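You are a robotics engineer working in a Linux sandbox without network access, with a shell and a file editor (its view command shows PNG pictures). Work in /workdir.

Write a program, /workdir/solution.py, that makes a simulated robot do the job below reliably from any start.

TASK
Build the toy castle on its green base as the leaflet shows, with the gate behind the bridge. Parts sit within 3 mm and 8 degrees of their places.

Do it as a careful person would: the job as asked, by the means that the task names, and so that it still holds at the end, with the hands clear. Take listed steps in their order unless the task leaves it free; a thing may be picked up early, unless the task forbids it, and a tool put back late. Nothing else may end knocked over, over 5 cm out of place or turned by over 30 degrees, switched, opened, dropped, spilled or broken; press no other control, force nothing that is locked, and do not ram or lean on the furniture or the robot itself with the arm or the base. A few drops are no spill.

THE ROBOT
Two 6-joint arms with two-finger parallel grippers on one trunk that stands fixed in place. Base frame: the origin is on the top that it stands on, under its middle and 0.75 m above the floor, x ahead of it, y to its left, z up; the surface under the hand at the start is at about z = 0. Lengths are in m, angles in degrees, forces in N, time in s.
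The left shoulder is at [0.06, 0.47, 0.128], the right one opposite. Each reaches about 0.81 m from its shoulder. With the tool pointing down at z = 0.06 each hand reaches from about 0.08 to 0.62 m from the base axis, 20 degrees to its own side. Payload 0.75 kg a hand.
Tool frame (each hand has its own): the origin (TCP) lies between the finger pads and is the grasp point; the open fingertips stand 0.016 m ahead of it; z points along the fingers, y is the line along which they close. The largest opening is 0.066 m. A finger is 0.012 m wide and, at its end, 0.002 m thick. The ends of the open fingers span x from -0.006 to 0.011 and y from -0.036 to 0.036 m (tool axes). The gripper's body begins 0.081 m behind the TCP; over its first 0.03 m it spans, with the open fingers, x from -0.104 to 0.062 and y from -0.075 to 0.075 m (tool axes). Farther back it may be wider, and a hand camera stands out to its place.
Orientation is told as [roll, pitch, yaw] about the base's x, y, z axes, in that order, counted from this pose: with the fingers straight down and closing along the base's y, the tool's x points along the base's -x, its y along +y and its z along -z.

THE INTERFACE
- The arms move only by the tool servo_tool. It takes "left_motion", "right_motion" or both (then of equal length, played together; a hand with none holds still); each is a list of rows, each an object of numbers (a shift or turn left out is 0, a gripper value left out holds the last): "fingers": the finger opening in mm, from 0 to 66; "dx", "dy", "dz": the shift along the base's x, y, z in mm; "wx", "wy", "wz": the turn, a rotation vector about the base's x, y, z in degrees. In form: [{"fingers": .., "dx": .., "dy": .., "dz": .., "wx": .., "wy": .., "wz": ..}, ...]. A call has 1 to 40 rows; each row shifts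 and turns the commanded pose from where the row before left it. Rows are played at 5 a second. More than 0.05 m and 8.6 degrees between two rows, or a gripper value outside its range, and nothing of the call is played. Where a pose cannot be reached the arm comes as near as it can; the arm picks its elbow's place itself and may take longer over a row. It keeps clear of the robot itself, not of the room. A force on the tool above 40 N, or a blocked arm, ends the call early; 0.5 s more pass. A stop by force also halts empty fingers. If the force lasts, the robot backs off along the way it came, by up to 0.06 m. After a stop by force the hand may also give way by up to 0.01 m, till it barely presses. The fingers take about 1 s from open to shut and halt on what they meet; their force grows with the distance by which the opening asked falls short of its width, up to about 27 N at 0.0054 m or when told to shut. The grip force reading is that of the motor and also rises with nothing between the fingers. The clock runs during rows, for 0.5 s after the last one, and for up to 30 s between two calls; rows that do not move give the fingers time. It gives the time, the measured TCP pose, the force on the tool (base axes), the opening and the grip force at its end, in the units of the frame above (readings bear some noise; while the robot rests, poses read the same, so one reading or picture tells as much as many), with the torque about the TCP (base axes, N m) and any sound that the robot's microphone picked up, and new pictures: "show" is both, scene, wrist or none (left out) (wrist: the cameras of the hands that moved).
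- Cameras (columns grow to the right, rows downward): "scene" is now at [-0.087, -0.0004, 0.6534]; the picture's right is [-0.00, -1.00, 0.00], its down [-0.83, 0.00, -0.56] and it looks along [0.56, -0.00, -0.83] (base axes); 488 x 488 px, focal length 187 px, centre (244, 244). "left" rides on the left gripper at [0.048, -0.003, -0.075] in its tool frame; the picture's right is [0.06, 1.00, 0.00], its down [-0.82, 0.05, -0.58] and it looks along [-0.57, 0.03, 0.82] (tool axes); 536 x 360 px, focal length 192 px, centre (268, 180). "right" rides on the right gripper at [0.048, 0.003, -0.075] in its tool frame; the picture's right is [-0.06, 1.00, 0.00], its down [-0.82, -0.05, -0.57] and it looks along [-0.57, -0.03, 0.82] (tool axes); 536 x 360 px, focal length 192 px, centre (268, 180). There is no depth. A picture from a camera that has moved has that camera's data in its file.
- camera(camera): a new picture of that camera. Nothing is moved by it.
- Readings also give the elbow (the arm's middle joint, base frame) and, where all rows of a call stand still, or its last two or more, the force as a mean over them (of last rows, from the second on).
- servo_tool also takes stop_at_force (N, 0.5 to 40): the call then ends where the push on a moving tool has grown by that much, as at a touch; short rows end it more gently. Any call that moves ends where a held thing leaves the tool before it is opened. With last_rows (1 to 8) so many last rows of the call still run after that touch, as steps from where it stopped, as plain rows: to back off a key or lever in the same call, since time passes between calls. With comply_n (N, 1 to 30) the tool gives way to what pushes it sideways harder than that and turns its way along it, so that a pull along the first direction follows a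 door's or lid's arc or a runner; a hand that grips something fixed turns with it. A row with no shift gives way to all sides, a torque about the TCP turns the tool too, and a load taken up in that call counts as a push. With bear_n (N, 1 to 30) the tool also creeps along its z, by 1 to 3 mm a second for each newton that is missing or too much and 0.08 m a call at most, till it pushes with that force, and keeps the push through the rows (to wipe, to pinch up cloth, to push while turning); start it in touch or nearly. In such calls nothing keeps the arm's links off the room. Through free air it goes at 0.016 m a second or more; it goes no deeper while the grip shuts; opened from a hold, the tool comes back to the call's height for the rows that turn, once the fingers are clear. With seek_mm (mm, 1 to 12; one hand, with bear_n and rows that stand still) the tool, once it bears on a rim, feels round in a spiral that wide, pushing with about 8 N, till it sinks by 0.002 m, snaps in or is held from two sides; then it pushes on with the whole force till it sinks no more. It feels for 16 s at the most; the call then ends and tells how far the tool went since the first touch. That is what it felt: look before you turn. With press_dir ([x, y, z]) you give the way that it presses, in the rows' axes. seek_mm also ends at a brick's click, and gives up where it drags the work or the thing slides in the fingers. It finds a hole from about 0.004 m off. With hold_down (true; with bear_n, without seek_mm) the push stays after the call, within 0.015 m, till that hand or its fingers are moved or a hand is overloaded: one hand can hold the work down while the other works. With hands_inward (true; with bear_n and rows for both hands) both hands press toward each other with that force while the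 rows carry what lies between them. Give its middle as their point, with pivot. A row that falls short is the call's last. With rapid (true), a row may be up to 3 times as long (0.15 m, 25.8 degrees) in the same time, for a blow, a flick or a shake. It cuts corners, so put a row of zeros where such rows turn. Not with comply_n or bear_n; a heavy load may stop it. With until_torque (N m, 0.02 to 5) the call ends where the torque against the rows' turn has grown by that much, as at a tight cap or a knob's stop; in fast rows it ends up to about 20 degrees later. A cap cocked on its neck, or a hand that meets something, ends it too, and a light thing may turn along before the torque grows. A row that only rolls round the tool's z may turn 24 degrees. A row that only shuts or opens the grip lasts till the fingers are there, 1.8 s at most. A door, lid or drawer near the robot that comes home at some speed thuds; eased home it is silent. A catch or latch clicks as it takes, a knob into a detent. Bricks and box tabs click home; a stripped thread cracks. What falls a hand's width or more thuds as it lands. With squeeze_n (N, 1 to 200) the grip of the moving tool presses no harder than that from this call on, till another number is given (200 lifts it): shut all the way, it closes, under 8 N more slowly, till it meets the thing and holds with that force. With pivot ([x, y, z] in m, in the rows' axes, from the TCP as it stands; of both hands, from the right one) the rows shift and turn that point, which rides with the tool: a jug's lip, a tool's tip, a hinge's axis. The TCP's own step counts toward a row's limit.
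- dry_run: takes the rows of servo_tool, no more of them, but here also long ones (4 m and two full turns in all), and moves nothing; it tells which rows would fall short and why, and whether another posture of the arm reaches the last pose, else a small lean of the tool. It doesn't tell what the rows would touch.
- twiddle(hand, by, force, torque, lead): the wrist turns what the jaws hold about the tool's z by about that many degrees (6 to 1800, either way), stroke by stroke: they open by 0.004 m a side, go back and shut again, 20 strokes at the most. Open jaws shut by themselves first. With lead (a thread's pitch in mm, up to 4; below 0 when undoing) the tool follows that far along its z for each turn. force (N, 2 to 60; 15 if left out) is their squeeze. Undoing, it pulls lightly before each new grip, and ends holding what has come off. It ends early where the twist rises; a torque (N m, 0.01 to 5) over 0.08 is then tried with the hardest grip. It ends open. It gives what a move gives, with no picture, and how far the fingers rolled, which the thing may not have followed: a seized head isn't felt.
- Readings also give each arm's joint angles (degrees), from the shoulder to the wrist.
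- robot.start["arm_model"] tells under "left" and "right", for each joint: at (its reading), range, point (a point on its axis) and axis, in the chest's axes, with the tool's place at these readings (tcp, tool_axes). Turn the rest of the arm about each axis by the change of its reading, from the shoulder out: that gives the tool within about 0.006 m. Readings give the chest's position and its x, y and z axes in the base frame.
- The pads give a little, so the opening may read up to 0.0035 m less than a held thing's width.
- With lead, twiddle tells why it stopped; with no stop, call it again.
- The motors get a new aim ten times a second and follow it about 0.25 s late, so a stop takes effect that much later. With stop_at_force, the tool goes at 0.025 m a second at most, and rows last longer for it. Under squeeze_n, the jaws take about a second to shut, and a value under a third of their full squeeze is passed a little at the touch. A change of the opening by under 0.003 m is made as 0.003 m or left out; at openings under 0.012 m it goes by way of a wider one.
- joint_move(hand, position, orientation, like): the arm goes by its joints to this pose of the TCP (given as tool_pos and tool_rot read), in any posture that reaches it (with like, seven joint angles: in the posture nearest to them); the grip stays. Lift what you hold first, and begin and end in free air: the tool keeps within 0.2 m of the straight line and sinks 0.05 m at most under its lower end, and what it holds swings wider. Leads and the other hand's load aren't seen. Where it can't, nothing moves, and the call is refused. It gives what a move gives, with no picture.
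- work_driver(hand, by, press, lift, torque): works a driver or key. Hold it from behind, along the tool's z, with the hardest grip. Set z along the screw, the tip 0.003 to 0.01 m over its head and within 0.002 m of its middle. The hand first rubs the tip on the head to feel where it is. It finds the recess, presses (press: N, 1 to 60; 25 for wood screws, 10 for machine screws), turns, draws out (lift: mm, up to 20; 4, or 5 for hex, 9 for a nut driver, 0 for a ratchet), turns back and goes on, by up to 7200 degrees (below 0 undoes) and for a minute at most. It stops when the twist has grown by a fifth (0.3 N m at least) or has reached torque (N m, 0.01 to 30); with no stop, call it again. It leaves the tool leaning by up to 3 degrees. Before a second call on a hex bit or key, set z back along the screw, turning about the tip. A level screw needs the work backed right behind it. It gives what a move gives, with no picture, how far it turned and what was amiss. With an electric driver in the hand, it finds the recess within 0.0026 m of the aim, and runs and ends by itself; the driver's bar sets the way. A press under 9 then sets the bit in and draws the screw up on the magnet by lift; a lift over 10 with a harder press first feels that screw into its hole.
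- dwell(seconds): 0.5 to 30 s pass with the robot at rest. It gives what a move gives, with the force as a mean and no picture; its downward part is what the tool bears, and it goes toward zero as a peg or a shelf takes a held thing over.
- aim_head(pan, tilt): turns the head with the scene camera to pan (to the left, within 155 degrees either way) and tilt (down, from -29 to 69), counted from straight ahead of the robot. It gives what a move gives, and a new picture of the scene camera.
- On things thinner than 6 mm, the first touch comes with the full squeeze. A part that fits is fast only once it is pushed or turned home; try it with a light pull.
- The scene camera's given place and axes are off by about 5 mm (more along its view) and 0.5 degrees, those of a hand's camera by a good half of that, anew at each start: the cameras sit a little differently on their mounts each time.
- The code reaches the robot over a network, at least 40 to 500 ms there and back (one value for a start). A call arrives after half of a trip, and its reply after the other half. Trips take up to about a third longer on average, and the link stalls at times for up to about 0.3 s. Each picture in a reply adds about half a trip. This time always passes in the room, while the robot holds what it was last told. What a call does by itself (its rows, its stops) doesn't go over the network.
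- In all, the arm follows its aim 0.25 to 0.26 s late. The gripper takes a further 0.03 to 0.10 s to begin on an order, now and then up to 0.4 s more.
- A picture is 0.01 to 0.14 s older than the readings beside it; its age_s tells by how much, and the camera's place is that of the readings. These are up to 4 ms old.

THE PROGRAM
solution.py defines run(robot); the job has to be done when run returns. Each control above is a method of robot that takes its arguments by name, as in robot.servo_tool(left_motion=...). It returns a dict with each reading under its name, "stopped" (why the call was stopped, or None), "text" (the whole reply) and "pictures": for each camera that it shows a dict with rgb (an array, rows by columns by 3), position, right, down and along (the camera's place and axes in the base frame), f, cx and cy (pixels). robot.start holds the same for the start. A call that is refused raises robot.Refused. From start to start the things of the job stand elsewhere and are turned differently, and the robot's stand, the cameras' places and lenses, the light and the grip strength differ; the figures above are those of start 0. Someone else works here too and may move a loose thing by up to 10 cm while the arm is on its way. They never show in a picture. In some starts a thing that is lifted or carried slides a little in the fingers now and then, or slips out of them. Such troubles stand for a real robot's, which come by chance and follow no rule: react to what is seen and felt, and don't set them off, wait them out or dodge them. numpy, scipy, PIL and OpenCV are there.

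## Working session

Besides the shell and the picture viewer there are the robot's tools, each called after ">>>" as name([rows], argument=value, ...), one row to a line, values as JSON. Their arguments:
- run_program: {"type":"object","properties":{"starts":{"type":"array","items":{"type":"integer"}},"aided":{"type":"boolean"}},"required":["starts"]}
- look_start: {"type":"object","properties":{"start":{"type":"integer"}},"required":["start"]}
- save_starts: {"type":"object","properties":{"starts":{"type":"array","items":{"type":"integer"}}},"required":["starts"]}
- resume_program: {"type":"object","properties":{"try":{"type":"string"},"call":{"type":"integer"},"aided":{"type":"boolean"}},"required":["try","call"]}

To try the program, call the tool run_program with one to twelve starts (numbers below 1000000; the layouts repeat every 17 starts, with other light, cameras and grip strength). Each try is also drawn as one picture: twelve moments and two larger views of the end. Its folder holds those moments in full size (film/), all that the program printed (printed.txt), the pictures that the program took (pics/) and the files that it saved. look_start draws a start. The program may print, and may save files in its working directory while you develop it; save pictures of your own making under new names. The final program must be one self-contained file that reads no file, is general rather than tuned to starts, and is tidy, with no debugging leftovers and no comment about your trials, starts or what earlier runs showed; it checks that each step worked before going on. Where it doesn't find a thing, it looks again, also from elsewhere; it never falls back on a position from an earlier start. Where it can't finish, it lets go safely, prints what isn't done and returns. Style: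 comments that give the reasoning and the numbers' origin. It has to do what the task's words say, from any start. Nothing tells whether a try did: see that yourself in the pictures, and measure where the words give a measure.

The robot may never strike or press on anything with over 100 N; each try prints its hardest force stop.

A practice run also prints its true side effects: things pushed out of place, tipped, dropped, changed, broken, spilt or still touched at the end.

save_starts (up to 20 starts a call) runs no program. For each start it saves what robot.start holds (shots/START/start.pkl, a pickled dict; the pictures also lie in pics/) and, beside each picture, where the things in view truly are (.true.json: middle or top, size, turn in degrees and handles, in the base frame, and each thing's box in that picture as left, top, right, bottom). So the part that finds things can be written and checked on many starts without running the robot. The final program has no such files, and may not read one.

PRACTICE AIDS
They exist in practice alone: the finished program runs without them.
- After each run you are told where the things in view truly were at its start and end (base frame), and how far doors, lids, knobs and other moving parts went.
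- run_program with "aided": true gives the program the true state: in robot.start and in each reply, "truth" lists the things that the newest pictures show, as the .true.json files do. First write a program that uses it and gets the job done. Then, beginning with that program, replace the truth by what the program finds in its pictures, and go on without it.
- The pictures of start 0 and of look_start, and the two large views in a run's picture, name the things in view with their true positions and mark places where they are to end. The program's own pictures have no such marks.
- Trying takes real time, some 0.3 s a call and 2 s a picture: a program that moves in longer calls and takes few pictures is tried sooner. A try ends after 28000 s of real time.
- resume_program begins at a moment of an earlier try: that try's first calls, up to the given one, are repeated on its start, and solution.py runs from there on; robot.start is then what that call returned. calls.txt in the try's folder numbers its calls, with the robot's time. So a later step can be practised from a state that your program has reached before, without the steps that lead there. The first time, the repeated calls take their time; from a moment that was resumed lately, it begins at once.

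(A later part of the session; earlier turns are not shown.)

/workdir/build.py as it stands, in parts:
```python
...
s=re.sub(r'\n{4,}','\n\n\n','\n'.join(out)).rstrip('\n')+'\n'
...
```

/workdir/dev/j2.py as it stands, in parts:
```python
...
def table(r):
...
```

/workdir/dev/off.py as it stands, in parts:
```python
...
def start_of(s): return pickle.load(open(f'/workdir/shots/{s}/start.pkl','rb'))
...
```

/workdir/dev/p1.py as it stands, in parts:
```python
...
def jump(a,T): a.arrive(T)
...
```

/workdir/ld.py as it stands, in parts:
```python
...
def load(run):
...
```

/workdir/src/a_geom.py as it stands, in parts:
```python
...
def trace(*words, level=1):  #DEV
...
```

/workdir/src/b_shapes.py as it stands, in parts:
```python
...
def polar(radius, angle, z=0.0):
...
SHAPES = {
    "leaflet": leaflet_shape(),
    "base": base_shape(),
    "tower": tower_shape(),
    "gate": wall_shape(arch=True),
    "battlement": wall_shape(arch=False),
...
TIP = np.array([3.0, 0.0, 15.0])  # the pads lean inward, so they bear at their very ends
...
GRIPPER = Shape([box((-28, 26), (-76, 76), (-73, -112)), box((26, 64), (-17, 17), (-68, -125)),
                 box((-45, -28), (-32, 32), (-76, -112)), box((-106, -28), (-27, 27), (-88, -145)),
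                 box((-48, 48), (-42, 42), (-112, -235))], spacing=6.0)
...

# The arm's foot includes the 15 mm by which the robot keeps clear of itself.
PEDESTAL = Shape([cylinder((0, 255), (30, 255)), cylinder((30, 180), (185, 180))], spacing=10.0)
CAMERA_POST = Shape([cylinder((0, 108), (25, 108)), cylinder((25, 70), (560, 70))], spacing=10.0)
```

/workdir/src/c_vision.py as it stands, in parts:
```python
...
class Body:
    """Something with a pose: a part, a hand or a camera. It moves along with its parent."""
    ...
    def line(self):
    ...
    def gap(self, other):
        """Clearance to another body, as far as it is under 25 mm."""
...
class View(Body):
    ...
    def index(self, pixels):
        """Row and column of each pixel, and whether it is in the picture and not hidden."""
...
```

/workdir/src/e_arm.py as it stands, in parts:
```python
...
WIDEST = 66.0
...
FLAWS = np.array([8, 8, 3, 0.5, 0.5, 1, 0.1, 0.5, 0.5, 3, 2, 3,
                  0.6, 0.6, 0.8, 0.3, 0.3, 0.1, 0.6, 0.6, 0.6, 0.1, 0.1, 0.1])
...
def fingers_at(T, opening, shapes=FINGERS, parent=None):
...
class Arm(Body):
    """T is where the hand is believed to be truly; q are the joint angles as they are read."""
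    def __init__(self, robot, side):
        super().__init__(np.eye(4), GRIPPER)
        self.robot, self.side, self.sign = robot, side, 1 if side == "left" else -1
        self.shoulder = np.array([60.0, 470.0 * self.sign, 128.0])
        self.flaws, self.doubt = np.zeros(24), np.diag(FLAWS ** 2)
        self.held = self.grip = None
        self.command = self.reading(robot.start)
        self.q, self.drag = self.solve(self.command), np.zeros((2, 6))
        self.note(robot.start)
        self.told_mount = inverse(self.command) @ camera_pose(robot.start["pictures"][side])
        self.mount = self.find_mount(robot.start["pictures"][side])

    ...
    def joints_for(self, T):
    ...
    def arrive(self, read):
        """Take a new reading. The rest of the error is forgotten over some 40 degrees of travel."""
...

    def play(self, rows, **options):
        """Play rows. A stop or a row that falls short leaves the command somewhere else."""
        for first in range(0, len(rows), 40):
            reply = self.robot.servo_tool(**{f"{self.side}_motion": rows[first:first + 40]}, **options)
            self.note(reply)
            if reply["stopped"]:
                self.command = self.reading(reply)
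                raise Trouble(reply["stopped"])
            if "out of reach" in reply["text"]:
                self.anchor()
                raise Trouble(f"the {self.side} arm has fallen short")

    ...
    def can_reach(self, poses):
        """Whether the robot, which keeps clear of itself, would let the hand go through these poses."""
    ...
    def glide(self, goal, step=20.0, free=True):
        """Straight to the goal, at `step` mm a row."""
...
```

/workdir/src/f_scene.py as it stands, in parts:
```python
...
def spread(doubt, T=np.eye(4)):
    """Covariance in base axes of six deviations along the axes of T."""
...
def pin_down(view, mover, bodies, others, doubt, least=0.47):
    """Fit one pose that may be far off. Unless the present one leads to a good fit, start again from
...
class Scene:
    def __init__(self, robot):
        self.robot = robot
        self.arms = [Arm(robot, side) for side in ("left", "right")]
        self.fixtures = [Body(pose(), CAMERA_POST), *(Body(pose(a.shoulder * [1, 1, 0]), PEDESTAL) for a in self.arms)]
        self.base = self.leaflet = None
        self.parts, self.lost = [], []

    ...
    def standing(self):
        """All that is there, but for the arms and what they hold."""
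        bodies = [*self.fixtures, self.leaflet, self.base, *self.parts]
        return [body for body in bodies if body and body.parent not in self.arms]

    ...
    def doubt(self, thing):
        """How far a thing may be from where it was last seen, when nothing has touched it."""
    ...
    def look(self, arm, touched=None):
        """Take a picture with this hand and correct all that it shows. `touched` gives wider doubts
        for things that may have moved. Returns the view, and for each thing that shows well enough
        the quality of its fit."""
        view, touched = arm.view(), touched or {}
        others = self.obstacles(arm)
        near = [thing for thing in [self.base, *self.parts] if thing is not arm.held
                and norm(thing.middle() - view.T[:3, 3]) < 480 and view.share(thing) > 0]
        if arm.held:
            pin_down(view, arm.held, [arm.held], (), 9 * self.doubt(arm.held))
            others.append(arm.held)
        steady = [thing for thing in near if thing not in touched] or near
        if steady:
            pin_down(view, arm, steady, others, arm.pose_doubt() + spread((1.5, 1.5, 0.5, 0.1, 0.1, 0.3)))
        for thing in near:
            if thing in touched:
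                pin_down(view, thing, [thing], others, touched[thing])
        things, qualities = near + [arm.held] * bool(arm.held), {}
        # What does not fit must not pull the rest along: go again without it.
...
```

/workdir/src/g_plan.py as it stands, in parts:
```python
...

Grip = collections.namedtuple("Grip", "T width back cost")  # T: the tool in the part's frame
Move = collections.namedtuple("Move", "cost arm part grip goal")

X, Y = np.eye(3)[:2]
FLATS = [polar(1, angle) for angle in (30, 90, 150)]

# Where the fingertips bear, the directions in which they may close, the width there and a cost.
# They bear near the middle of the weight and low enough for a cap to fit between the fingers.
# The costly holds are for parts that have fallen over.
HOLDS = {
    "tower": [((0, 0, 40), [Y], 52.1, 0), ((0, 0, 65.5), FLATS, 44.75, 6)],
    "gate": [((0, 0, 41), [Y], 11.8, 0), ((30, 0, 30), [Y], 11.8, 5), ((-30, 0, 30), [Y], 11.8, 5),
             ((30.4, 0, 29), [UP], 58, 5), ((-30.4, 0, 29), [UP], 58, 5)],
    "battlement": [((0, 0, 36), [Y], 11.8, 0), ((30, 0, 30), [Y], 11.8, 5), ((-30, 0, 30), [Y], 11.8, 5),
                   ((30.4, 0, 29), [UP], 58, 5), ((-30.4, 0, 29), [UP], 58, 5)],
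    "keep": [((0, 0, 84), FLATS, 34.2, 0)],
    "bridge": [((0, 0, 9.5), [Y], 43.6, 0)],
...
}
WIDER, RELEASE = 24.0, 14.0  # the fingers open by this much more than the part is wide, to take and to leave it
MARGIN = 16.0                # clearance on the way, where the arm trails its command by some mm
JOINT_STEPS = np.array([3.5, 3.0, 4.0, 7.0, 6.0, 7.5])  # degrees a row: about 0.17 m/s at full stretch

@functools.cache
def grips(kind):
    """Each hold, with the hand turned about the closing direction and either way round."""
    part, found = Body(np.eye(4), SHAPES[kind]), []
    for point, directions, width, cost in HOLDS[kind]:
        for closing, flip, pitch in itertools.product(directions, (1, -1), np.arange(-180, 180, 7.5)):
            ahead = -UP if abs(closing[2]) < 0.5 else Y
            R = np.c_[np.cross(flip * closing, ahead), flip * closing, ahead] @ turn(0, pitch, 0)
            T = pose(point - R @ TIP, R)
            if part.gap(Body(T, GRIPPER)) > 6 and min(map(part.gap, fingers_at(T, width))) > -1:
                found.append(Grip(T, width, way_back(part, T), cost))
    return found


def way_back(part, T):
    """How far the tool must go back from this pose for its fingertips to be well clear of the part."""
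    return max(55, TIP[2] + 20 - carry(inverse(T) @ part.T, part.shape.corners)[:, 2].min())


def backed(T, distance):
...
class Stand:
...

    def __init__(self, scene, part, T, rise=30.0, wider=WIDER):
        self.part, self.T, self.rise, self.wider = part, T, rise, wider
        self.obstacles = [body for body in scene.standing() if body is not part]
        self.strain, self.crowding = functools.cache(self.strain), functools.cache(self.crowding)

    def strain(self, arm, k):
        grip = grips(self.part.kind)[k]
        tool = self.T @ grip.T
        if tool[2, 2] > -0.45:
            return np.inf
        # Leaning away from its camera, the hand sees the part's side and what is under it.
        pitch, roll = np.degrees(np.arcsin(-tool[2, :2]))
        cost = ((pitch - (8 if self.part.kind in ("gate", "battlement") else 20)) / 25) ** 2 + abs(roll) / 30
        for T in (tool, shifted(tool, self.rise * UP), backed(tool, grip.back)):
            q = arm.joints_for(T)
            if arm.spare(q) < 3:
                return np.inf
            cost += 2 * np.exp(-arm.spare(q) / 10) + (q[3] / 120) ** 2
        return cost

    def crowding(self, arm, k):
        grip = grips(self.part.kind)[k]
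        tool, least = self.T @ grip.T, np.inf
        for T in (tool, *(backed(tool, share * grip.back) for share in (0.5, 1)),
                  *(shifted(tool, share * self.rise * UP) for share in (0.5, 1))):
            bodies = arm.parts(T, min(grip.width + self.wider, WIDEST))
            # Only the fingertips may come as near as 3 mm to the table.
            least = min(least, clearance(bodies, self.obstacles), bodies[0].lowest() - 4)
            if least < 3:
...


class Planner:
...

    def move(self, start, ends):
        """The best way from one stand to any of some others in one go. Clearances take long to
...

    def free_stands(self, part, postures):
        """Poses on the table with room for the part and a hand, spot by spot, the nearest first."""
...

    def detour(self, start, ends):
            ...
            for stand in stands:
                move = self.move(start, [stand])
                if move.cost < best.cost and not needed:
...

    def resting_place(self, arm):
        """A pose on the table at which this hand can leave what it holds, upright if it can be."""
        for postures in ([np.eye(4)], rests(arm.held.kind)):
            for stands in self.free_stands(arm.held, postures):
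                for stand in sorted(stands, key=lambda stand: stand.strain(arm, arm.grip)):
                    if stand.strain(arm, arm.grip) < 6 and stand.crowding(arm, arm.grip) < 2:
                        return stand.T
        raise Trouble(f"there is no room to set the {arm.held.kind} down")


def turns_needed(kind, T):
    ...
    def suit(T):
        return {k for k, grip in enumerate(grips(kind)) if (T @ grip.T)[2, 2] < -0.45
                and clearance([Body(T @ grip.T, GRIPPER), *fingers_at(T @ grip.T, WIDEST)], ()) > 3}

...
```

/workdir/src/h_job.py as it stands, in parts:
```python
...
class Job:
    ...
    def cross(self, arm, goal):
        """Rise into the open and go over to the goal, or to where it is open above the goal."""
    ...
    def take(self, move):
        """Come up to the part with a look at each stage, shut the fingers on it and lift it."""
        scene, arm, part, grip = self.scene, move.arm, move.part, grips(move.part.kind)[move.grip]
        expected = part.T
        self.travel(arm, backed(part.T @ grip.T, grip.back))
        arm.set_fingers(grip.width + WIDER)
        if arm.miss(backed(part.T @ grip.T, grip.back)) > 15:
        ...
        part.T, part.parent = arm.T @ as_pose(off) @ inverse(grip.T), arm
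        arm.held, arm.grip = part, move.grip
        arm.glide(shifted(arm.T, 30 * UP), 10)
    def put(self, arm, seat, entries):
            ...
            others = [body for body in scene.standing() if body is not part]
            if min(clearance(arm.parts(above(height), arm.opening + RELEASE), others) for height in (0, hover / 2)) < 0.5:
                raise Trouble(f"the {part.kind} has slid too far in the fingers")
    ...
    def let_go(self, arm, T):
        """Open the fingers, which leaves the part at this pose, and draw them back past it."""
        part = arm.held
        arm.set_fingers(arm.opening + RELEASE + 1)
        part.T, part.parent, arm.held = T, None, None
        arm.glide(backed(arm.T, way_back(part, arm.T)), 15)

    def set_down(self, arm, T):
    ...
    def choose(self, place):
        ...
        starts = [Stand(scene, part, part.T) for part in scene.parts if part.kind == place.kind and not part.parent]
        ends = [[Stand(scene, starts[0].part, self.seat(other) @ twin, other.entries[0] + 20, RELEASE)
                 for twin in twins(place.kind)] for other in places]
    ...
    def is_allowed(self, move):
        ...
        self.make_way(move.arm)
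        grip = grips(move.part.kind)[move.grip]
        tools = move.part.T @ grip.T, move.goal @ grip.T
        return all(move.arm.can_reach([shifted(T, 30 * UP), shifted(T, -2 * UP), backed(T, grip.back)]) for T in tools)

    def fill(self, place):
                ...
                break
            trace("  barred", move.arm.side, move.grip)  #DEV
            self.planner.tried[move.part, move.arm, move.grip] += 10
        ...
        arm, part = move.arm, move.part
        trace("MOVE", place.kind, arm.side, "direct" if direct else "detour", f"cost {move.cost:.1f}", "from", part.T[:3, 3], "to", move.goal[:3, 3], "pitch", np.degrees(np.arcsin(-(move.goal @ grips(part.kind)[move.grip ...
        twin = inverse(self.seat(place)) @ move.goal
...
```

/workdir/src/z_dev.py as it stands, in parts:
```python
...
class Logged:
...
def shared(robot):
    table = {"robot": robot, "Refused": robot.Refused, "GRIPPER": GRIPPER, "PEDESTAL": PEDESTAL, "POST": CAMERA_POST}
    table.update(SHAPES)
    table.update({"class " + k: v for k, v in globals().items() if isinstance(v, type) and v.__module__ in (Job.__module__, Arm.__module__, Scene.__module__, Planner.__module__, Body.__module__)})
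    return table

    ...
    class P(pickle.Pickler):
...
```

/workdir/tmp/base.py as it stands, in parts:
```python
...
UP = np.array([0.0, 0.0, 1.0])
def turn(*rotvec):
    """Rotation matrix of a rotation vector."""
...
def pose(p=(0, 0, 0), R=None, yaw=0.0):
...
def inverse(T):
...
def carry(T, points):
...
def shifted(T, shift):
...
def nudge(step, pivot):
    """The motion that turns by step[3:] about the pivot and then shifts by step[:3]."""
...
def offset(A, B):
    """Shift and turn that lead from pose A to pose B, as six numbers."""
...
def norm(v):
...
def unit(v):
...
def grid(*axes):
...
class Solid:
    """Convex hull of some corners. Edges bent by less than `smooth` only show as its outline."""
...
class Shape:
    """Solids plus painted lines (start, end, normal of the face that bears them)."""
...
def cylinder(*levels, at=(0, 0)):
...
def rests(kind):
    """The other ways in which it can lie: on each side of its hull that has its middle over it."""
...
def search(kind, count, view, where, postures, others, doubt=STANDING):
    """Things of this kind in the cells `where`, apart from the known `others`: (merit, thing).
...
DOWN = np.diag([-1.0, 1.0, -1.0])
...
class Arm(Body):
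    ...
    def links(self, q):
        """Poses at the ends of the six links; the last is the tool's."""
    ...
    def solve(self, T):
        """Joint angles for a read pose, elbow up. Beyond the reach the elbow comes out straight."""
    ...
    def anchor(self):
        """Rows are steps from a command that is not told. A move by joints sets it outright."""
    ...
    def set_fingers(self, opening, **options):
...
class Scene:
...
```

```bash
cd /workdir && cat > dev/q6.py <<'E'
import sys; sys.path.insert(0,'src')
from h_job import *
import pickle,re
Ts=pickle.load(open('tmp/bound.pkl','rb'))
img=np.full((900,1500,3),255,np.uint8)
for T in Ts:
    pts=np.vstack([carry(T,[(0,s*33,z) for s in (1,-1) for z in (16,0)])])
    r=np.linalg.norm(pts[:,:2],axis=1); k=r.argmin(); p=pts[k]
    col=cv2.applyColorMap(np.uint8([[np.clip(p[2]*2,0,255)]]),cv2.COLORMAP_JET)[0,0].tolist()
    cv2.circle(img,(int(100+p[0]*3),int(750-p[1]*3)),3,col,-1)
    az=np.degrees(np.arctan2(p[1],p[0]))
    col=cv2.applyColorMap(np.uint8([[np.clip((az+25)*2,0,255)]]),cv2.COLORMAP_JET)[0,0].tolist()
    cv2.circle(img,(int(700+r[k]*3.5),int(750-p[2]*5)),3,col,-1)
for r in (50,100,150): cv2.circle(img,(100,750),r*3,(0,0,0),1); cv2.line(img,(int(700+r*3.5),0),(int(700+r*3.5),900),(0,0,0),1); cv2.line(img,(700,750-(r-50)*5),(1500,750-(r-50)*5),(0,0,0),1)
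cv2.imwrite('tmp/b.png',img)
E
python dev/q6.py
```

```text
(no output)
```

View /workdir/tmp/b.png

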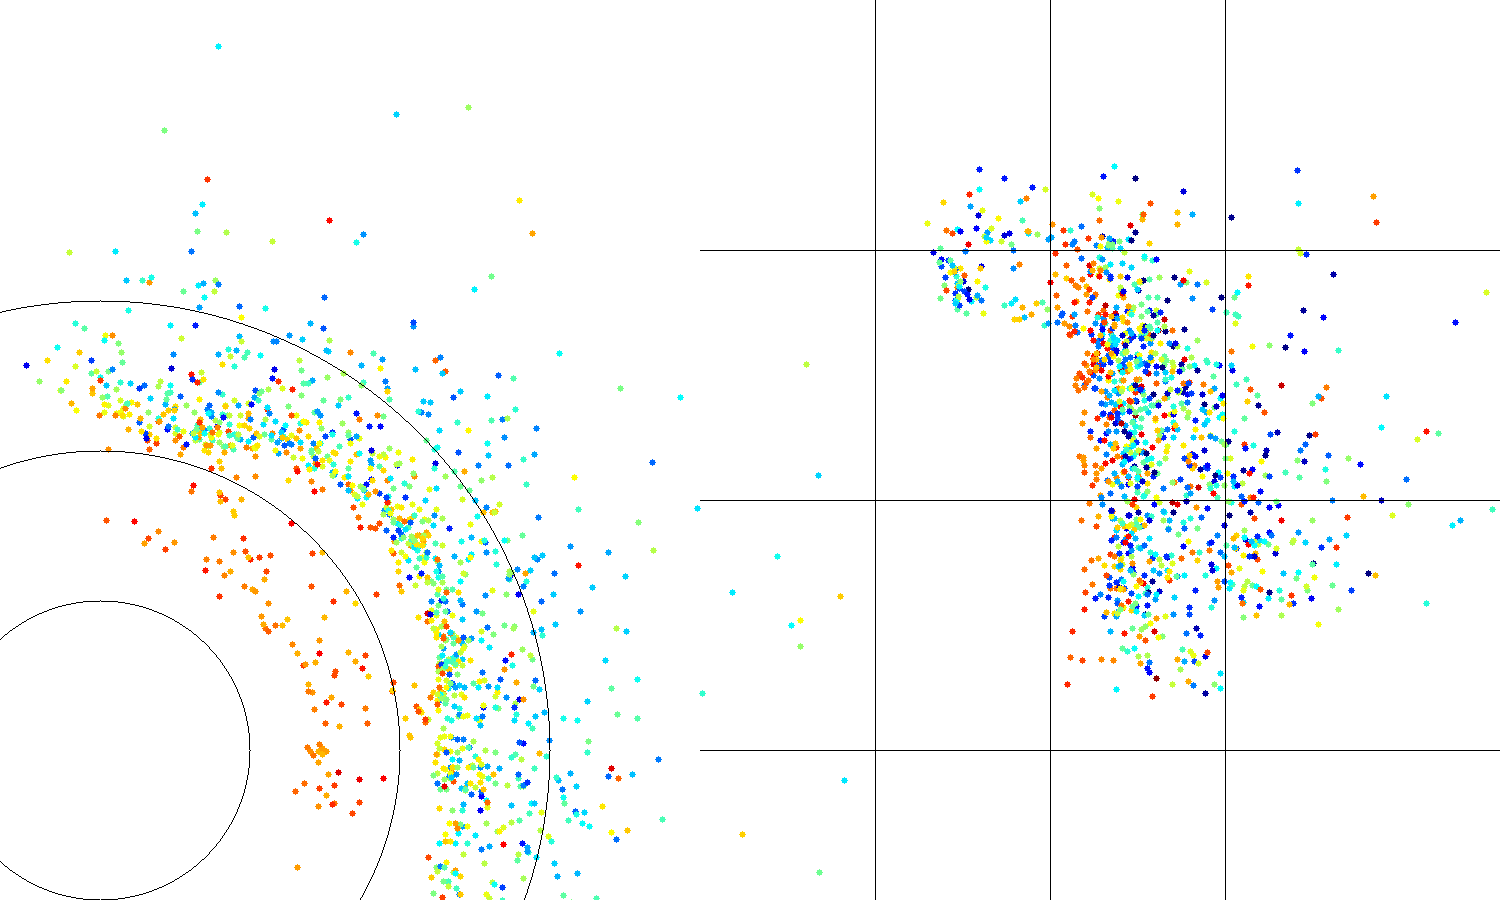

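```bash
cd /workdir && cat tmp/base.py > solution.py && cat >> solution.py <<'E'


def run(robot):
    import re
    scene = Scene(robot)
    arm = scene.arms[1]; arm.anchor()
    def probe(x, y, yaw, pitch, roll, fingers=None):
        R = turn(0, 0, yaw) @ turn(0, -pitch, 0) @ turn(roll, 0, 0) @ DOWN
        A, B = [pose((x, y, z), R) for z in (150, 0)]
        q = arm.solve(A)
        Ts = [arm.links(arm.q + (q - arm.q) * k / 6)[-1] for k in range(1, 7)] + [B]
        rows, command = [], arm.command
        for T in Ts:
            step = offset(command, T); command = T
            rows.append(dict(zip(("dx", "dy", "dz", "wx", "wy", "wz"), step.tolist())))
            if fingers is not None: rows[-1]["fingers"] = fingers
        text = robot.dry_run(right_motion=rows)["text"]
        m = re.search(r"row 7 \(row 7: (.*?); short by ([\d.]+) m", text)
        return m and round(1000 * float(m.group(2))) or text[:20]
    for opening in (66, 36, 20):
        arm.set_fingers(opening)
        print(opening, [[probe(x, -431, 106, 7.5, 0, f) for f in (None, 20.0)] for x in (206, 196, 186)])
    for roll in (-20, -10, 0, 10, 20):
        print("roll", roll, [probe(196, -431, 106, p, roll) for p in (-45, -20, 0, 20, 45)])
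    raise SystemExit(1)
E
```

```text
(no output)
```

>>> run_program(starts=[1], aided=true)

```text
start 1: the program crashed; ended at 27 s after 47 calls; force stops 0; side effects: none; picture: runs/014_start1/film.png
truly, at the start (base frame, m): castle base middle [0.333, 0.0, 0.013], turned -90.0 degrees; grey tower middle [0.194, 0.204, 0.035], turned -106.0 degrees; cream turret middle [0.348, 0.205, 0.035], turned -110.0 degrees; brown roof middle [0.31, -0.217, 0.05], turned -66.0 degrees; grey tower middle [0.215, 0.3, 0.035], turned 36.0 degrees; cream turret middle [0.346, 0.325, 0.035], turned -92.0 degrees; brown roof middle [0.323, -0.332, 0.05], turned -60.0 degrees; grey tower middle [0.26, 0.408, 0.035], turned 176.0 degrees; cream turret middle [0.467, 0.43, 0.035], turned -111.0 degrees; brown roof middle [0.448, -0.309, 0.05], turned -72.0 degrees; beige gate middle [0.218, -0.185, 0.029], turned -76.0 degrees; grey battlement middle [0.157, -0.271, 0.029], turned -72.0 degrees; grey battlement middle [0.205, -0.428, 0.029], turned -74.0 degrees; white keep middle [0.433, 0.207, 0.07], turned -87.0 degrees; red flag middle [0.45, 0.271, 0.035], turned -70.0 degrees; brown bridge middle [0.409, -0.213, 0.009], turned -110.0 degrees
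truly, at the end (base frame, m): castle base middle [0.333, 0.0, 0.013], turned -90.0 degrees; grey tower middle [0.194, 0.204, 0.035], turned -106.0 degrees; cream turret middle [0.348, 0.205, 0.035], turned -110.0 degrees; brown roof middle [0.31, -0.217, 0.05], turned -66.0 degrees; grey tower middle [0.215, 0.3, 0.035], turned 36.0 degrees; cream turret middle [0.346, 0.325, 0.035], turned -92.0 degrees; brown roof middle [0.323, -0.332, 0.05], turned -60.0 degrees; grey tower middle [0.26, 0.408, 0.035], turned 176.0 degrees; cream turret middle [0.467, 0.43, 0.035], turned -111.0 degrees; brown roof middle [0.448, -0.309, 0.05], turned -72.0 degrees; beige gate middle [0.218, -0.185, 0.029], turned -76.0 degrees; grey battlement middle [0.157, -0.271, 0.029], turned -72.0 degrees; grey battlement middle [0.205, -0.428, 0.029], turned -74.0 degrees; white keep middle [0.433, 0.207, 0.07], turned -87.0 degrees; red flag middle [0.45, 0.271, 0.035], turned -70.0 degrees; brown bridge middle [0.409, -0.213, 0.009], turned -110.0 degrees
66 [[95, 95], [103, 103], [103, 103]]
36 [[60, 60], [83, 83], [102, 102]]
20 [[16, 16], [64, 64], [88, 88]]
roll -20 [91, 91, 82, 81, 93]
roll -10 [87, 80, 75, 72, 80]
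roll 0 [82, 72, 66, 61, 55]
roll 10 [45, 40, 45, 15, 39]
roll 20 [10, 4, 'every row is in reac', 4, 11]
```

```bash
cd /workdir && python build.py && cat > dev/q7.py <<'E'
import sys; sys.path.insert(0,'src')
from h_job import *
import pickle,re
from scipy.optimize import least_squares
Ts=pickle.load(open('tmp/bound.pkl','rb'))
class A(Arm):
    def __init__(s): s.shoulder=np.array([0,0,128.])
a=A(); qs=np.array([a.solve(T) for T in Ts])
F=np.vstack([carry(b.T,b.shape.skin) for b in fingers_at(np.eye(4),66)]); G=GRIPPER.skin; P=np.vstack([F,G])
W=np.einsum('nij,kj->nki',Ts[:,:3,:3],P)+Ts[:,None,:3,3]
near=np.argsort(np.linalg.norm(W[...,:2],axis=-1)+0.3*np.maximum(W[...,2]-90,0),axis=1)[:,:500]
W=np.take_along_axis(W,near[...,None],1); x,y,z=np.abs(W[...,0]),np.abs(W[...,1]),W[...,2]; r=np.hypot(x,y)
def parts(w):
    hull=np.max([x-w[0]+w[6]*z,y-w[1]+w[6]*z,(x+y)/2**.5-w[2]+w[6]*z,z-w[3]],0)
    up=np.maximum(r-w[4],z-w[5])
    return np.stack([hull,up],-1)
res=lambda w: parts(w).min((1,2))
for w0 in ([112,105,125,85,65,170,0],[125,120,140,85,80,130,0.1]):
    R=least_squares(res,w0,loss='soft_l1',f_scale=2); e=res(R.x); print(R.x.round(2),np.percentile(e,[1,5,25,50,75,95,99]).round(1))
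g=parts(R.x); k=g.reshape(len(g),-1).argmin(1); pt=near[np.arange(len(g)),k//2]; which=k%2
for wh in (0,1):
  for lo,hi in ((-240,-112),(-112,-81),(-81,-56),(-56,-43),(-43,-20),(-20,20)):
    m=(which==wh)&(P[pt,2]>=lo-.01)&(P[pt,2]<hi-.01)
    if m.any(): print(wh,lo,hi,m.sum(),np.percentile(e[m],[5,25,50,75,95]).round(1))
for n in np.argsort(-np.abs(e))[:14]: print(round(e[n]),which[n],P[pt[n]].round(),W[n,k[n]//2].round(),qs[n].round())
E
python dev/q7.py
```

```text
1930 lines
[105.95  96.01 110.47  86.33  40.12 136.99  -0.05] [-9.9 -5.9 -1.9 -0.   2.   7.  11.2]
[104.33  94.74 108.76  84.47  59.73 120.1   -0.08] [-9.1 -5.7 -2.   0.   2.   6.7 10.2]
0 -240 -112 6 [-8.2 -5.3 -4.8 -3.9  0.6]
0 -112 -81 36 [-9.  -5.6 -4.1 -1.8  3.3]
0 -81 -56 47 [-8.6 -6.3 -4.6 -2.4  5.1]
0 -56 -43 69 [-8.  -4.4 -1.4  0.6  2.9]
0 -43 -20 252 [-4.2 -1.8  0.   1.6  3.8]
0 -20 20 661 [-3.1 -1.2  0.3  2.2  6.9]
1 -240 -112 8 [-4.6 -1.4 -0.5 -0.2  0.2]
1 -112 -81 56 [-9.2 -5.9 -3.7  2.6 15.2]
1 -81 -56 17 [-8.6 -2.7  2.1  4.3  7. ]
1 -56 -43 1 [9.8 9.8 9.8 9.8 9.8]
1 -43 -20 12 [-3.3 -0.8  1.2  3.8 10. ]
1 -20 20 35 [-1.8  0.   2.   5.1  8.6]
20 1 [-106.  -27.  -88.] [-38.  36. 140.] [ 100.  -28.  144.  -13.   60. -157.]
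17 1 [-106.  -27.  -88.] [ 41.  49. 137.] [  13.  -43.  146.  -21.   61. -139.]
15 1 [-106.   27.  -88.] [ 40.  18. 135.] [ 30. -39. 145.  29.  61. 147.]
15 1 [-106.   27.  -88.] [ 37.  13. 135.] [ 25. -33. 145.  26.  60. 154.]
-15 0 [ 64. -17. -68.] [51. 85. 69.] [ 57. -26. 155. -15.  28.  47.]
-14 0 [ 64. -17. -99.] [95. 19. 68.] [ 38.  -8. 156. -71.  50. 118.]
14 0 [-12.  46. -13.] [123.  60.  95.] [  44.  -37.  145.   -1.   56. -162.]
14 0 [ -9. -35.  -4.] [95. 89. 95.] [  58.  -37.  143.  -21.   71. -147.]
14 1 [ 25. -52. -43.] [ 59.  42. 134.] [ 95. -21. 144. -38.  86. 117.]
13 0 [-9. 35. -4.] [ 82. 101.  98.] [  88.  -36.  144.  -18.   65. -140.]
-12 0 [ 64. -17. -94.] [75. 67. 72.] [ 61. -15. 156. -63.  50. 120.]
12 0 [ 19.  69. -65.] [-28. 114.  94.] [ 89. -22. 146. -14.  46. -15.]
-12 0 [-20. -69. -56.] [59. 85. 71.] [ 47.  -3. 141.  31.  59.  39.]
-12 1 [ 64.   8. -68.] [ 30.  36. 108.] [ 25. -56. 155.  25.  61. -50.]
```

```bash
cd /workdir && python - <<'E'
def sub(f,a,b,n=1):
    s=open(f).read(); assert s.count(a)>=1,(f,a); open(f,'w').write(s.replace(a,b) if n==0 else s.replace(a,b,n))
sub('src/b_shapes.py','''
# The arm's foot includes the 15 mm by which the robot keeps clear of itself.
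PEDESTAL = Shape([cylinder((0, 255), (30, 255)), cylinder((30, 180), (185, 180))], spacing=10.0)
''','''
# An arm's foot, as large as dry runs show it to be where the robot keeps clear of itself.
PEDESTAL = Shape([Solid([(a * x, b * y, z) for x, y in ((109, 51), (60, 100)) for a, b, z in grid((-1, 1), (-1, 1), (0, 86))]),
                  cylinder((86, 130), (150, 130))], spacing=10.0)
''')
sub('src/e_arm.py','''    def play(self, rows, **options):''','''    def foot(self):
        return Body(nudge(self.flaws[:6], self.shoulder) @ pose(self.shoulder * [1, 1, 0]), PEDESTAL)

    def own_gap(self, T, opening):
        """The hand's clearance to its foot as the robot reckons it, which is by the readings."""
        read, foot = self.links(self.joints_for(T))[-1], Body(pose(self.shoulder * [1, 1, 0]), PEDESTAL)
        return min(map(foot.gap, [Body(read, GRIPPER), *fingers_at(read, opening)]))

    def play(self, rows, **options):''')
sub('src/f_scene.py','''        self.fixtures = [Body(pose(), CAMERA_POST), *(Body(pose(a.shoulder * [1, 1, 0]), PEDESTAL) for a in self.arms)]
''','')
sub('src/f_scene.py','''[*self.fixtures, self.leaflet,''','''[Body(pose(), CAMERA_POST), *map(Arm.foot, self.arms), self.leaflet,''')
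sub('src/f_scene.py','''            pin_down(view, arm.held, [arm.held], (), 9 * self.doubt(arm.held))
''','''            if pin_down(view, arm.held, [arm.held], (), 9 * self.doubt(arm.held)) < 0.6:
                pin_down(view, arm.held, [arm.held], (), spread((5, 1.5, 5, 7, 10, 5), arm.T), least=0.6)
''')

sub('src/g_plan.py','''Grip = collections.namedtuple("Grip", "T width back cost")  # T: the tool in the part's frame
Move''','''Move''')
sub('src/g_plan.py','''X, Y = np.eye(3)[:2]
FLATS = [polar(1, angle) for angle in (30, 90, 150)]
''','''Y = np.eye(3)[1]
FLATS = [polar(1, angle) for angle in (30, 90, 150)]
ASKEW = [turn(angle, 0, 0) @ Y for angle in (-16, 16)]
ROUGH = 5
''')
sub('src/g_plan.py','''# The costly holds are for parts that have fallen over.
HOLDS = {
    "tower": [((0, 0, 40), [Y], 52.1, 0), ((0, 0, 65.5), FLATS, 44.75, 6)],
    "gate": [((0, 0, 41), [Y], 11.8, 0), ((30, 0, 30), [Y], 11.8, 5), ((-30, 0, 30), [Y], 11.8, 5),
             ((30.4, 0, 29), [UP], 58, 5), ((-30.4, 0, 29), [UP], 58, 5)],
    "battlement": [((0, 0, 36), [Y], 11.8, 0), ((30, 0, 30), [Y], 11.8, 5), ((-30, 0, 30), [Y], 11.8, 5),
                   ((30.4, 0, 29), [UP], 58, 5), ((-30.4, 0, 29), [UP], 58, 5)],
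''','''# Rough holds only serve to set a part down elsewhere, when it is hemmed in or has fallen over.
WALL_HOLDS = [((0, 0, 43), ASKEW, 11.8, ROUGH), *(((x, 0, 30), [Y], 11.8, ROUGH) for x in (-30, 30)),
              *(((x, 0, 29), [UP], 58, ROUGH) for x in (-30.4, 30.4))]
HOLDS = {
    "tower": [((0, 0, 40), [Y], 52.1, 0), ((0, 0, 64.5), FLATS, 44.75, ROUGH)],
    "gate": [((0, 0, 41), [Y], 11.8, 0), *WALL_HOLDS],
    "battlement": [((0, 0, 36), [Y], 11.8, 0), *WALL_HOLDS],
''')
sub('src/g_plan.py','''WIDER, RELEASE = 24.0, 14.0  # the fingers open by this much more than the part is wide, to take and to leave it
''','''WIDER = 16.0                 # the fingers open by this much more than the part is wide
''')
sub('src/g_plan.py','''@functools.cache
def grips(kind):
    """Each hold, with the hand turned about the closing direction and either way round."""
    part, found = Body(np.eye(4), SHAPES[kind]), []
    for point, directions, width, cost in HOLDS[kind]:
        for closing, flip, pitch in itertools.product(directions, (1, -1), np.arange(-180, 180, 7.5)):
            ahead = -UP if abs(closing[2]) < 0.5 else Y
            R = np.c_[np.cross(flip * closing, ahead), flip * closing, ahead] @ turn(0, pitch, 0)
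            T = pose(point - R @ TIP, R)
            if part.gap(Body(T, GRIPPER)) > 6 and min(map(part.gap, fingers_at(T, width))) > -1:
                found.append(Grip(T, width, way_back(part, T), cost))
    return found


def way_back(part, T):
    """How far the tool must go back from this pose for its fingertips to be well clear of the part."""
    return max(55, TIP[2] + 20 - carry(inverse(T) @ part.T, part.shape.corners)[:, 2].min())
''','''class Grip:
    """T is the tool's pose in the part's frame; `back` takes the fingertips well clear of the part."""

    def __init__(self, shape, T, width, cost=0):
        self.T, self.width, self.cost = T, width, cost
        self.opening = min(width + WIDER, WIDEST)
        self.back = max(55, TIP[2] + 20 - carry(inverse(T), shape.corners)[:, 2].min())


def grip_of(arm):
    """The grip in which this hand has its part by now."""
    return Grip(arm.held.shape, inverse(arm.held.T) @ arm.T, arm.opening)


@functools.cache
def grips(kind):
    """Each hold, with the hand turned about the closing direction and either way round."""
    part, found = Body(np.eye(4), SHAPES[kind]), []
    for point, directions, width, cost in HOLDS[kind]:
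        for closing, flip, pitch in itertools.product(directions, (1, -1), np.arange(-180, 180, 7.5)):
            across = unit(np.cross(flip * closing, -UP if abs(closing[2]) < 0.5 else Y))
            R = np.c_[across, flip * closing, np.cross(across, flip * closing)] @ turn(0, pitch, 0)
            T = pose(point - R @ TIP, R)
            if part.gap(Body(T, GRIPPER)) > 6 and min(map(part.gap, fingers_at(T, width))) > (-4 if directions is ASKEW else -1):
                found.append(Grip(part.shape, T, width, cost))
    return found
''')
sub('src/g_plan.py','''    def __init__(self, scene, part, T, rise=30.0, wider=WIDER):
        self.part, self.T, self.rise, self.wider = part, T, rise, wider
''','''    def __init__(self, scene, part, T, rise=30.0):
        self.part, self.T, self.rise = part, T, rise
''')
sub('src/g_plan.py','''    def strain(self, arm, k):
        grip = grips(self.part.kind)[k]
''','''    def strain(self, arm, grip):
''')
sub('src/g_plan.py','''    def crowding(self, arm, k):
        grip = grips(self.part.kind)[k]
        tool, least = self.T @ grip.T, np.inf
''','''    def crowding(self, arm, grip):
        tool = self.T @ grip.T
        least = arm.own_gap(tool, grip.opening)
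''')
sub('src/g_plan.py','arm.parts(T, min(grip.width + self.wider, WIDEST))','arm.parts(T, grip.opening)')
s=open('src/g_plan.py').read()
a=s.index('    def move(self, start, ends):'); b=s.index('    def free_stands')
s=s[:a]+'''    def move(self, start, ends, rough=False):
        """The best way from one stand to any of some others in one go. Clearances take long to
        check, so that is left out for moves that cannot be the best any more."""
        part, options = start.part, []
        for arm, grip in itertools.product(self.scene.arms, grips(part.kind)):
            if (rough or grip.cost < ROUGH) and start.strain(arm, grip) < np.inf:
                cost = grip.cost + 2 * self.tried[part, arm, grip] + start.strain(arm, grip)
                options += [(cost + end.strain(arm, grip), arm, grip, end) for end in ends]
        best = Move(np.inf, None, part, None, None)
        for cost, arm, grip, end in sorted(options, key=lambda option: option[0]):
            for stand in (start, end):
                cost += stand.crowding(arm, grip) if cost < best.cost else 0
            if cost < best.cost:
                best = Move(cost, arm, part, grip, end.T)
        return best

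'''+s[b:]
s=s.replace('move = self.move(start, [stand])','move = self.move(start, [stand], rough=True)')
s=s.replace('''        for postures in ([np.eye(4)], rests(arm.held.kind)):
            for stands in self.free_stands(arm.held, postures):
                for stand in sorted(stands, key=lambda stand: stand.strain(arm, arm.grip)):
                    if stand.strain(arm, arm.grip) < 6 and stand.crowding(arm, arm.grip) < 2:
''','''        grip = grip_of(arm)
        for postures in ([np.eye(4)], rests(arm.held.kind)):
            for stands in self.free_stands(arm.held, postures):
                for stand in sorted(stands, key=lambda stand: stand.strain(arm, grip)):
                    if stand.strain(arm, grip) < 8 and stand.crowding(arm, grip) < 2.5:
''')
s=s.replace('''        return {k for k, grip in enumerate(grips(kind)) if''','''        return {grip for grip in grips(kind) if''')
open('src/g_plan.py','w').write(s)

sub('src/e_arm.py','self.held = self.grip = None','self.held = None')
sub('src/h_job.py','move.part, grips(move.part.kind)[move.grip]','move.part, move.grip')
sub('src/h_job.py','arm.set_fingers(grip.width + WIDER)','arm.set_fingers(grip.opening)',0)
sub('src/h_job.py','arm.held, arm.grip = part, move.grip','arm.held = part')
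sub('src/h_job.py','arm.opening + RELEASE), others)','arm.opening + WIDER - 2), others)')
sub('src/h_job.py','''        part = arm.held
        arm.set_fingers(arm.opening + RELEASE + 1)
        part.T, part.parent, arm.held = T, None, None
        arm.glide(backed(arm.T, way_back(part, arm.T)), 15)
''','''        part, grip = arm.held, grip_of(arm)
        arm.set_fingers(grip.opening)
        part.T, part.parent, arm.held = T, None, None
        arm.glide(backed(arm.T, grip.back), 15)
''')
sub('src/h_job.py','other.entries[0] + 20, RELEASE)','other.entries[0] + 20)')
sub('src/h_job.py','''        grip = grips(move.part.kind)[move.grip]
        tools = move.part.T @ grip.T, move.goal @ grip.T
        return all(move.arm.can_reach([shifted(T, 30 * UP), shifted(T, -2 * UP), backed(T, grip.back)]) for T in tools)
''','''        move.arm.set_fingers(move.grip.opening)
        return all(move.arm.can_reach([shifted(T, 30 * UP), shifted(T, -2 * UP), backed(T, move.grip.back)])
                   for T in (move.part.T @ move.grip.T, move.goal @ move.grip.T))
''')
sub('src/h_job.py','(move.goal @ grips(part.kind)[move.grip].T)[2, :2])))','(move.goal @ move.grip.T)[2, :2])), "grip cost", move.grip.cost)')
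sub('src/h_job.py','trace("  barred", move.arm.side, move.grip)','trace("  barred", move.arm.side, move.cost)')
sub('src/z_dev.py','''    table.update(SHAPES)
''','''    table.update(SHAPES)
    table.update({f"grip {kind} {k}": grip for kind in HOLDS for k, grip in enumerate(grips(kind))})
''')
E
grep -n "RELEASE\|fixtures\|\.grip\b" src/*.py dev/p1.py | cut -c1-170; cat dev/p1.py; cat dev/off.py
```

```text
src/h_job.py:182:        scene, arm, part, grip = self.scene, move.arm, move.part, move.grip
src/h_job.py:299:        move.arm.set_fingers(move.grip.opening)
src/h_job.py:300:        return all(move.arm.can_reach([shifted(T, 30 * UP), shifted(T, -2 * UP), backed(T, move.grip.back)])
src/h_job.py:301:                   for T in (move.part.T @ move.grip.T, move.goal @ move.grip.T))
src/h_job.py:310:            self.planner.tried[move.part, move.arm, move.grip] += 10
src/h_job.py:314:        trace("MOVE", place.kind, arm.side, "direct" if direct else "detour", f"cost {move.cost:.1f}", "from", part.T[:3, 3], "to", move.goal[:3, 3], "pi
src/h_job.py:316:        self.planner.tried[part, arm, move.grip] += 1
dev/p1.py:34:            t1=time.time(); a=m.arm; g=grips(place.kind)[m.grip]; part=m.part
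"""dry planning on the true layouts"""
import sys; sys.path.insert(0,'/workdir/dev')
import os; os.environ['TRACE']='0'
from off import *
class R: pass
def job_of(s):
    r=R(); r.start=start_of(s); J=Job(r); S=J.scene; TT=truth_things(start_truth(s))
    S.base=[t for t in TT if t.kind=='base'][0]; S.parts=[t for t in TT if t is not S.base]
    if len(S.parts)<15: S.parts.append(Thing('flag',pose((490,290,0),yaw=-90)))
    v=View(r.start['pictures']['scene'],camera_pose(r.start['pictures']['scene']))
    l=search('leaflet',1,v,cells((415,640),(-220,220)),upright('leaflet'),[S.base]); S.leaflet=l[0][1] if l else Thing('leaflet',pose((530,0,0)))
    for a in S.arms: jump(a,hand_pose(a,250,420,270))
    return J
def cross(a,g,o):
    jump(a,in_the_open(a,a.T,o)); return route(a,in_the_open(a,g,o),o)
def jump(a,T): a.arrive(T)
if __name__=='__main__':
  for s in map(int,sys.argv[1:]):
    J=job_of(s); S=J.scene; out=[]
    cov=[0]*len(S.parts)
    for a in S.arms:
        for x,y,h,p in VIEWPOINTS:
            T=hand_pose(a,x,y,235,h,p); assert a.spare(a.joints_for(T))>5,(x,y,a.joints_for(T))
            v=View(J.scene.robot.start['pictures'][a.side],T@a.mount); v.hidden|=v.cover(fingers_at(T,66),3)
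            for k,t in enumerate(S.parts): cov[k]+=v.share(t)>0.8 and norm(t.middle()-v.T[:3,3])<430
    print('START',s,'cover',[(t.kind,t.T[:2,3].round().tolist(),int(c)) for t,c in zip(S.parts,cov) if c<2])
    for place in J.places:
        for it in range(3):
            t0=time.time()
            parts=[p for p in S.parts if p.kind==place.kind and not p.parent]
            if not parts: print('  none',place.kind); break
            m,direct=J.choose(place); rise=place.entries[0]+25
            if m.cost==np.inf: print('  FAIL',place.kind); place.part=parts[0]; parts[0].T=J.seat(place); parts[0].parent=S.base; break
            t1=time.time(); a=m.arm; g=grips(place.kind)[m.grip]; part=m.part
            for o in S.arms:
                if o is not a: jump(o,hand_pose(o,250,420,270))
            try:
                p1=cross(a,backed(part.T@g.T,g.back),S.obstacles(a)); jump(a,part.T@g.T); a.opening=g.width; a.held=part; part.parent=a; jump(a,shifted(a.T,30*UP))
                p2=cross(a,shifted(m.goal,(rise if direct else 25)*UP)@g.T,S.obstacles(a))
            except Trouble as e: print('  ',place.kind,a.held,e); p1=p2=[a.T]
            a.held=None; part.T=m.goal; part.parent=None; jump(a,backed(m.goal@g.T,g.back))
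            out.append(f"{place.kind[:4]}{'' if direct else '~'}/{a.side[0]} c{m.cost:.1f} p{np.degrees(np.arcsin(-(m.goal@g.T)[2,0])):.0f} n{len(p1)},{len(p2)} z{max(T[2,3] for T in p2):.0f} t{t1-t0:.1f},{time.time()-t1:.1f}")
            if direct: part.parent=S.base; place.part=part; break
    print(' | '.join(o for o in out if '~' in o or o[:4]=='roof' or float(o.split()[1][1:])>3.5))
"""offline helpers"""
import sys,os,glob,json,pickle,time
sys.path[:0]=['/workdir/src','/workdir']
os.environ.setdefault('TRACE','1')
import importlib
for m in sorted(glob.glob('/workdir/src/*.py')): last=importlib.import_module(os.path.basename(m)[:-3])
globals().update({k:v for k,v in vars(last).items() if not k.startswith('__')})
import ld

def truth_pose(t):
    k=KIND[t['name']]; c=np.array(t['centre'])*1000; y=t['yaw']
    off={'tower':(3.5,1.5,0),'flag':(9.5,0,0)}.get(k,(0,0,0)); p=c-turn(0,0,y)@off; p[2]=t['foot_top_z'][0]*1000
    return k,pose(p,yaw=y+{'base':90,'tower':30,'turret':90,'keep':90,'bridge':90}.get(k,0))
def start_truth(s):
    tr={}
    for f in glob.glob(f'/workdir/shots/{s%17}/pics/*.true.json'):
        t=json.load(open(f)); t=t if isinstance(t,list) else t['things']
        for x in t: tr[(x['name'],tuple(x['centre'][:2]))]=x
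    return list(tr.values())
def truth_things(tr): return [Thing(*truth_pose(t)) for t in tr if t['name'] in KIND]
def start_of(s): return pickle.load(open(f'/workdir/shots/{s}/start.pkl','rb'))
def overlay(view,bodies,sc=2,flip=True,blockers=None):
    im=view.rgb.copy(); im[view.hidden]=im[view.hidden]*0.7+[0,0,50]
    im=cv2.resize((255*(im.clip(0,255)/255)**0.7).astype('u1'),None,fx=sc,fy=sc,interpolation=cv2.INTER_CUBIC)
    for b in bodies:
        for p in view.edge_points(b,blockers or bodies,3.0)[1]:
            x,y=((p+0.5)*sc-0.5).round().astype(int); im[y:y+1+(sc>2),x:x+1+(sc>2)]=(0,255,255) if b.parent is None or not isinstance(b.parent,Arm) else (255,255,0)
    return im[::-1,::-1] if flip else im
def wrapd(a,m): return (a+m/2)%m-m/2
```

```bash
cd /workdir && python - <<'E'
s=open('dev/p1.py').read()
s=s.replace("g=grips(place.kind)[m.grip]","g=m.grip").replace("def jump(a,T): a.arrive(T)","def jump(a,T): a.arrive(a.links(a.joints_for(T))[-1])")
s=s.replace("class R: pass","class R: Refused=KeyError")
s=s.replace("    for a in S.arms: jump(","    for a in S.arms: a.flaws=np.random.default_rng(s+a.sign+1).normal(0,0.7*FLAWS*(np.arange(24)>2)+3*(np.arange(24)<3))\n    for a in S.arms: jump(")
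s=s.replace("r.start=start_of(s)","r.start=start_of(s%17)")
s=s.replace("""c{m.cost:.1f}""","""c{m.cost:.1f} g{g.cost}""")
s=s.replace("if '~' in o or o[:4]=='roof' or","if '~' in o or")
s=s.replace("    print('START',s,'cover',[(t.kind,t.T[:2,3].round().tolist(),int(c)) for t,c in zip(S.parts,cov) if c<2])","    print('START',s,end=' ')")
open('dev/p1.py','w').write(s)
E
(time python dev/p1.py 0 1 2 3 4 5 6 7 8 > tmp/pa.txt 2>&1) 2>&1 | grep real & (python dev/p1.py 9 10 11 12 13 14 15 16 > tmp/pb.txt 2>&1); wait; cat tmp/pa.txt tmp/pb.txt | cut -c1-330
```

```text
real	2m53.216s
START 0 batt~/r c2.7 g0 p7 n18,24 z81 t6.1,0.1
START 1 batt~/r c7.4 g5 p7 n19,36 z133 t8.9,0.2
START 2 batt~/r c5.7 g0 p-0 n19,23 z83 t3.5,0.1 | batt/l c4.2 g0 p30 n24,15 z160 t0.0,0.2 | turr/l c4.7 g0 p38 n21,22 z137 t1.3,0.2 | roof~/r c1.0 g0 p15 n15,7 z86 t2.7,0.1 | roof~/r c3.0 g0 p15 n13,11 z87 t4.9,0.1
START 3 batt~/r c10.9 g5 p14 n20,26 z179 t8.4,0.3
START 4 batt~/r c1.8 g0 p7 n18,20 z84 t4.9,0.1
START 5 batt~/r c3.1 g0 p-0 n19,22 z82 t6.4,0.1 | roof~/r c1.5 g0 p15 n12,9 z86 t2.7,0.1 | roof~/r c1.7 g0 p15 n15,16 z107 t6.3,0.1
START 6 batt~/r c4.8 g0 p-0 n23,20 z150 t4.0,0.1 | batt/l c4.0 g0 p30 n24,15 z163 t0.0,0.2 | turr/l c4.3 g0 p38 n22,20 z137 t1.4,0.2 | roof~/r c1.5 g0 p15 n14,9 z86 t3.1,0.1 | roof~/r c3.1 g0 p15 n11,25 z185 t6.5,0.1
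START 7 batt~/r c2.3 g0 p-0 n22,24 z89 t5.8,0.1 | turr/l c4.4 g0 p38 n21,22 z137 t1.2,0.2
START 8 batt~/r c6.3 g0 p15 n20,27 z101 t7.9,0.1 | brid/r c3.6 g0 p22 n27,41 z230 t0.1,0.3
START 9    battlement <c_vision.Thing object at 0x7f676fa38590> the right arm finds no clear way
batt~/r c20.4 g5 p50 n1,1 z84 t11.5,0.4
START 10 batt~/r c3.3 g0 p7 n18,23 z81 t5.7,0.1 | brid/r c4.1 g0 p22 n24,42 z230 t0.2,0.3
START 11 batt~/r c2.9 g0 p15 n20,28 z101 t6.7,0.1
START 12 batt~/r c2.5 g0 p-0 n20,21 z163 t7.1,0.2
START 13 towe~/l c2.5 g0 p7 n28,18 z165 t0.9,0.2 | batt~/r c2.2 g0 p7 n21,24 z84 t5.6,0.1 | turr/l c3.7 g0 p38 n20,33 z160 t1.3,0.2 | roof~/r c2.8 g0 p15 n17,8 z87 t1.9,0.1 | roof~/r c2.6 g0 p15 n13,27 z189 t4.2,0.1
START 14 towe/l c4.5 g0 p30 n21,23 z179 t0.0,0.2 | batt~/r c5.1 g0 p22 n26,41 z161 t8.3,0.2 | turr/l c3.9 g0 p38 n18,36 z235 t1.4,0.2 | roof~/r c0.9 g0 p15 n13,19 z183 t5.2,0.1 | roof~/r c2.4 g0 p15 n15,27 z183 t5.9,0.1
START 15 towe/l c3.6 g0 p-7 n12,19 z110 t0.2,0.2 | batt~/r c4.8 g0 p7 n22,15 z82 t7.3,0.1 | batt/l c4.2 g0 p30 n25,19 z153 t0.0,0.2
START 16 batt~/r c4.9 g0 p22 n25,42 z161 t7.1,0.2
```

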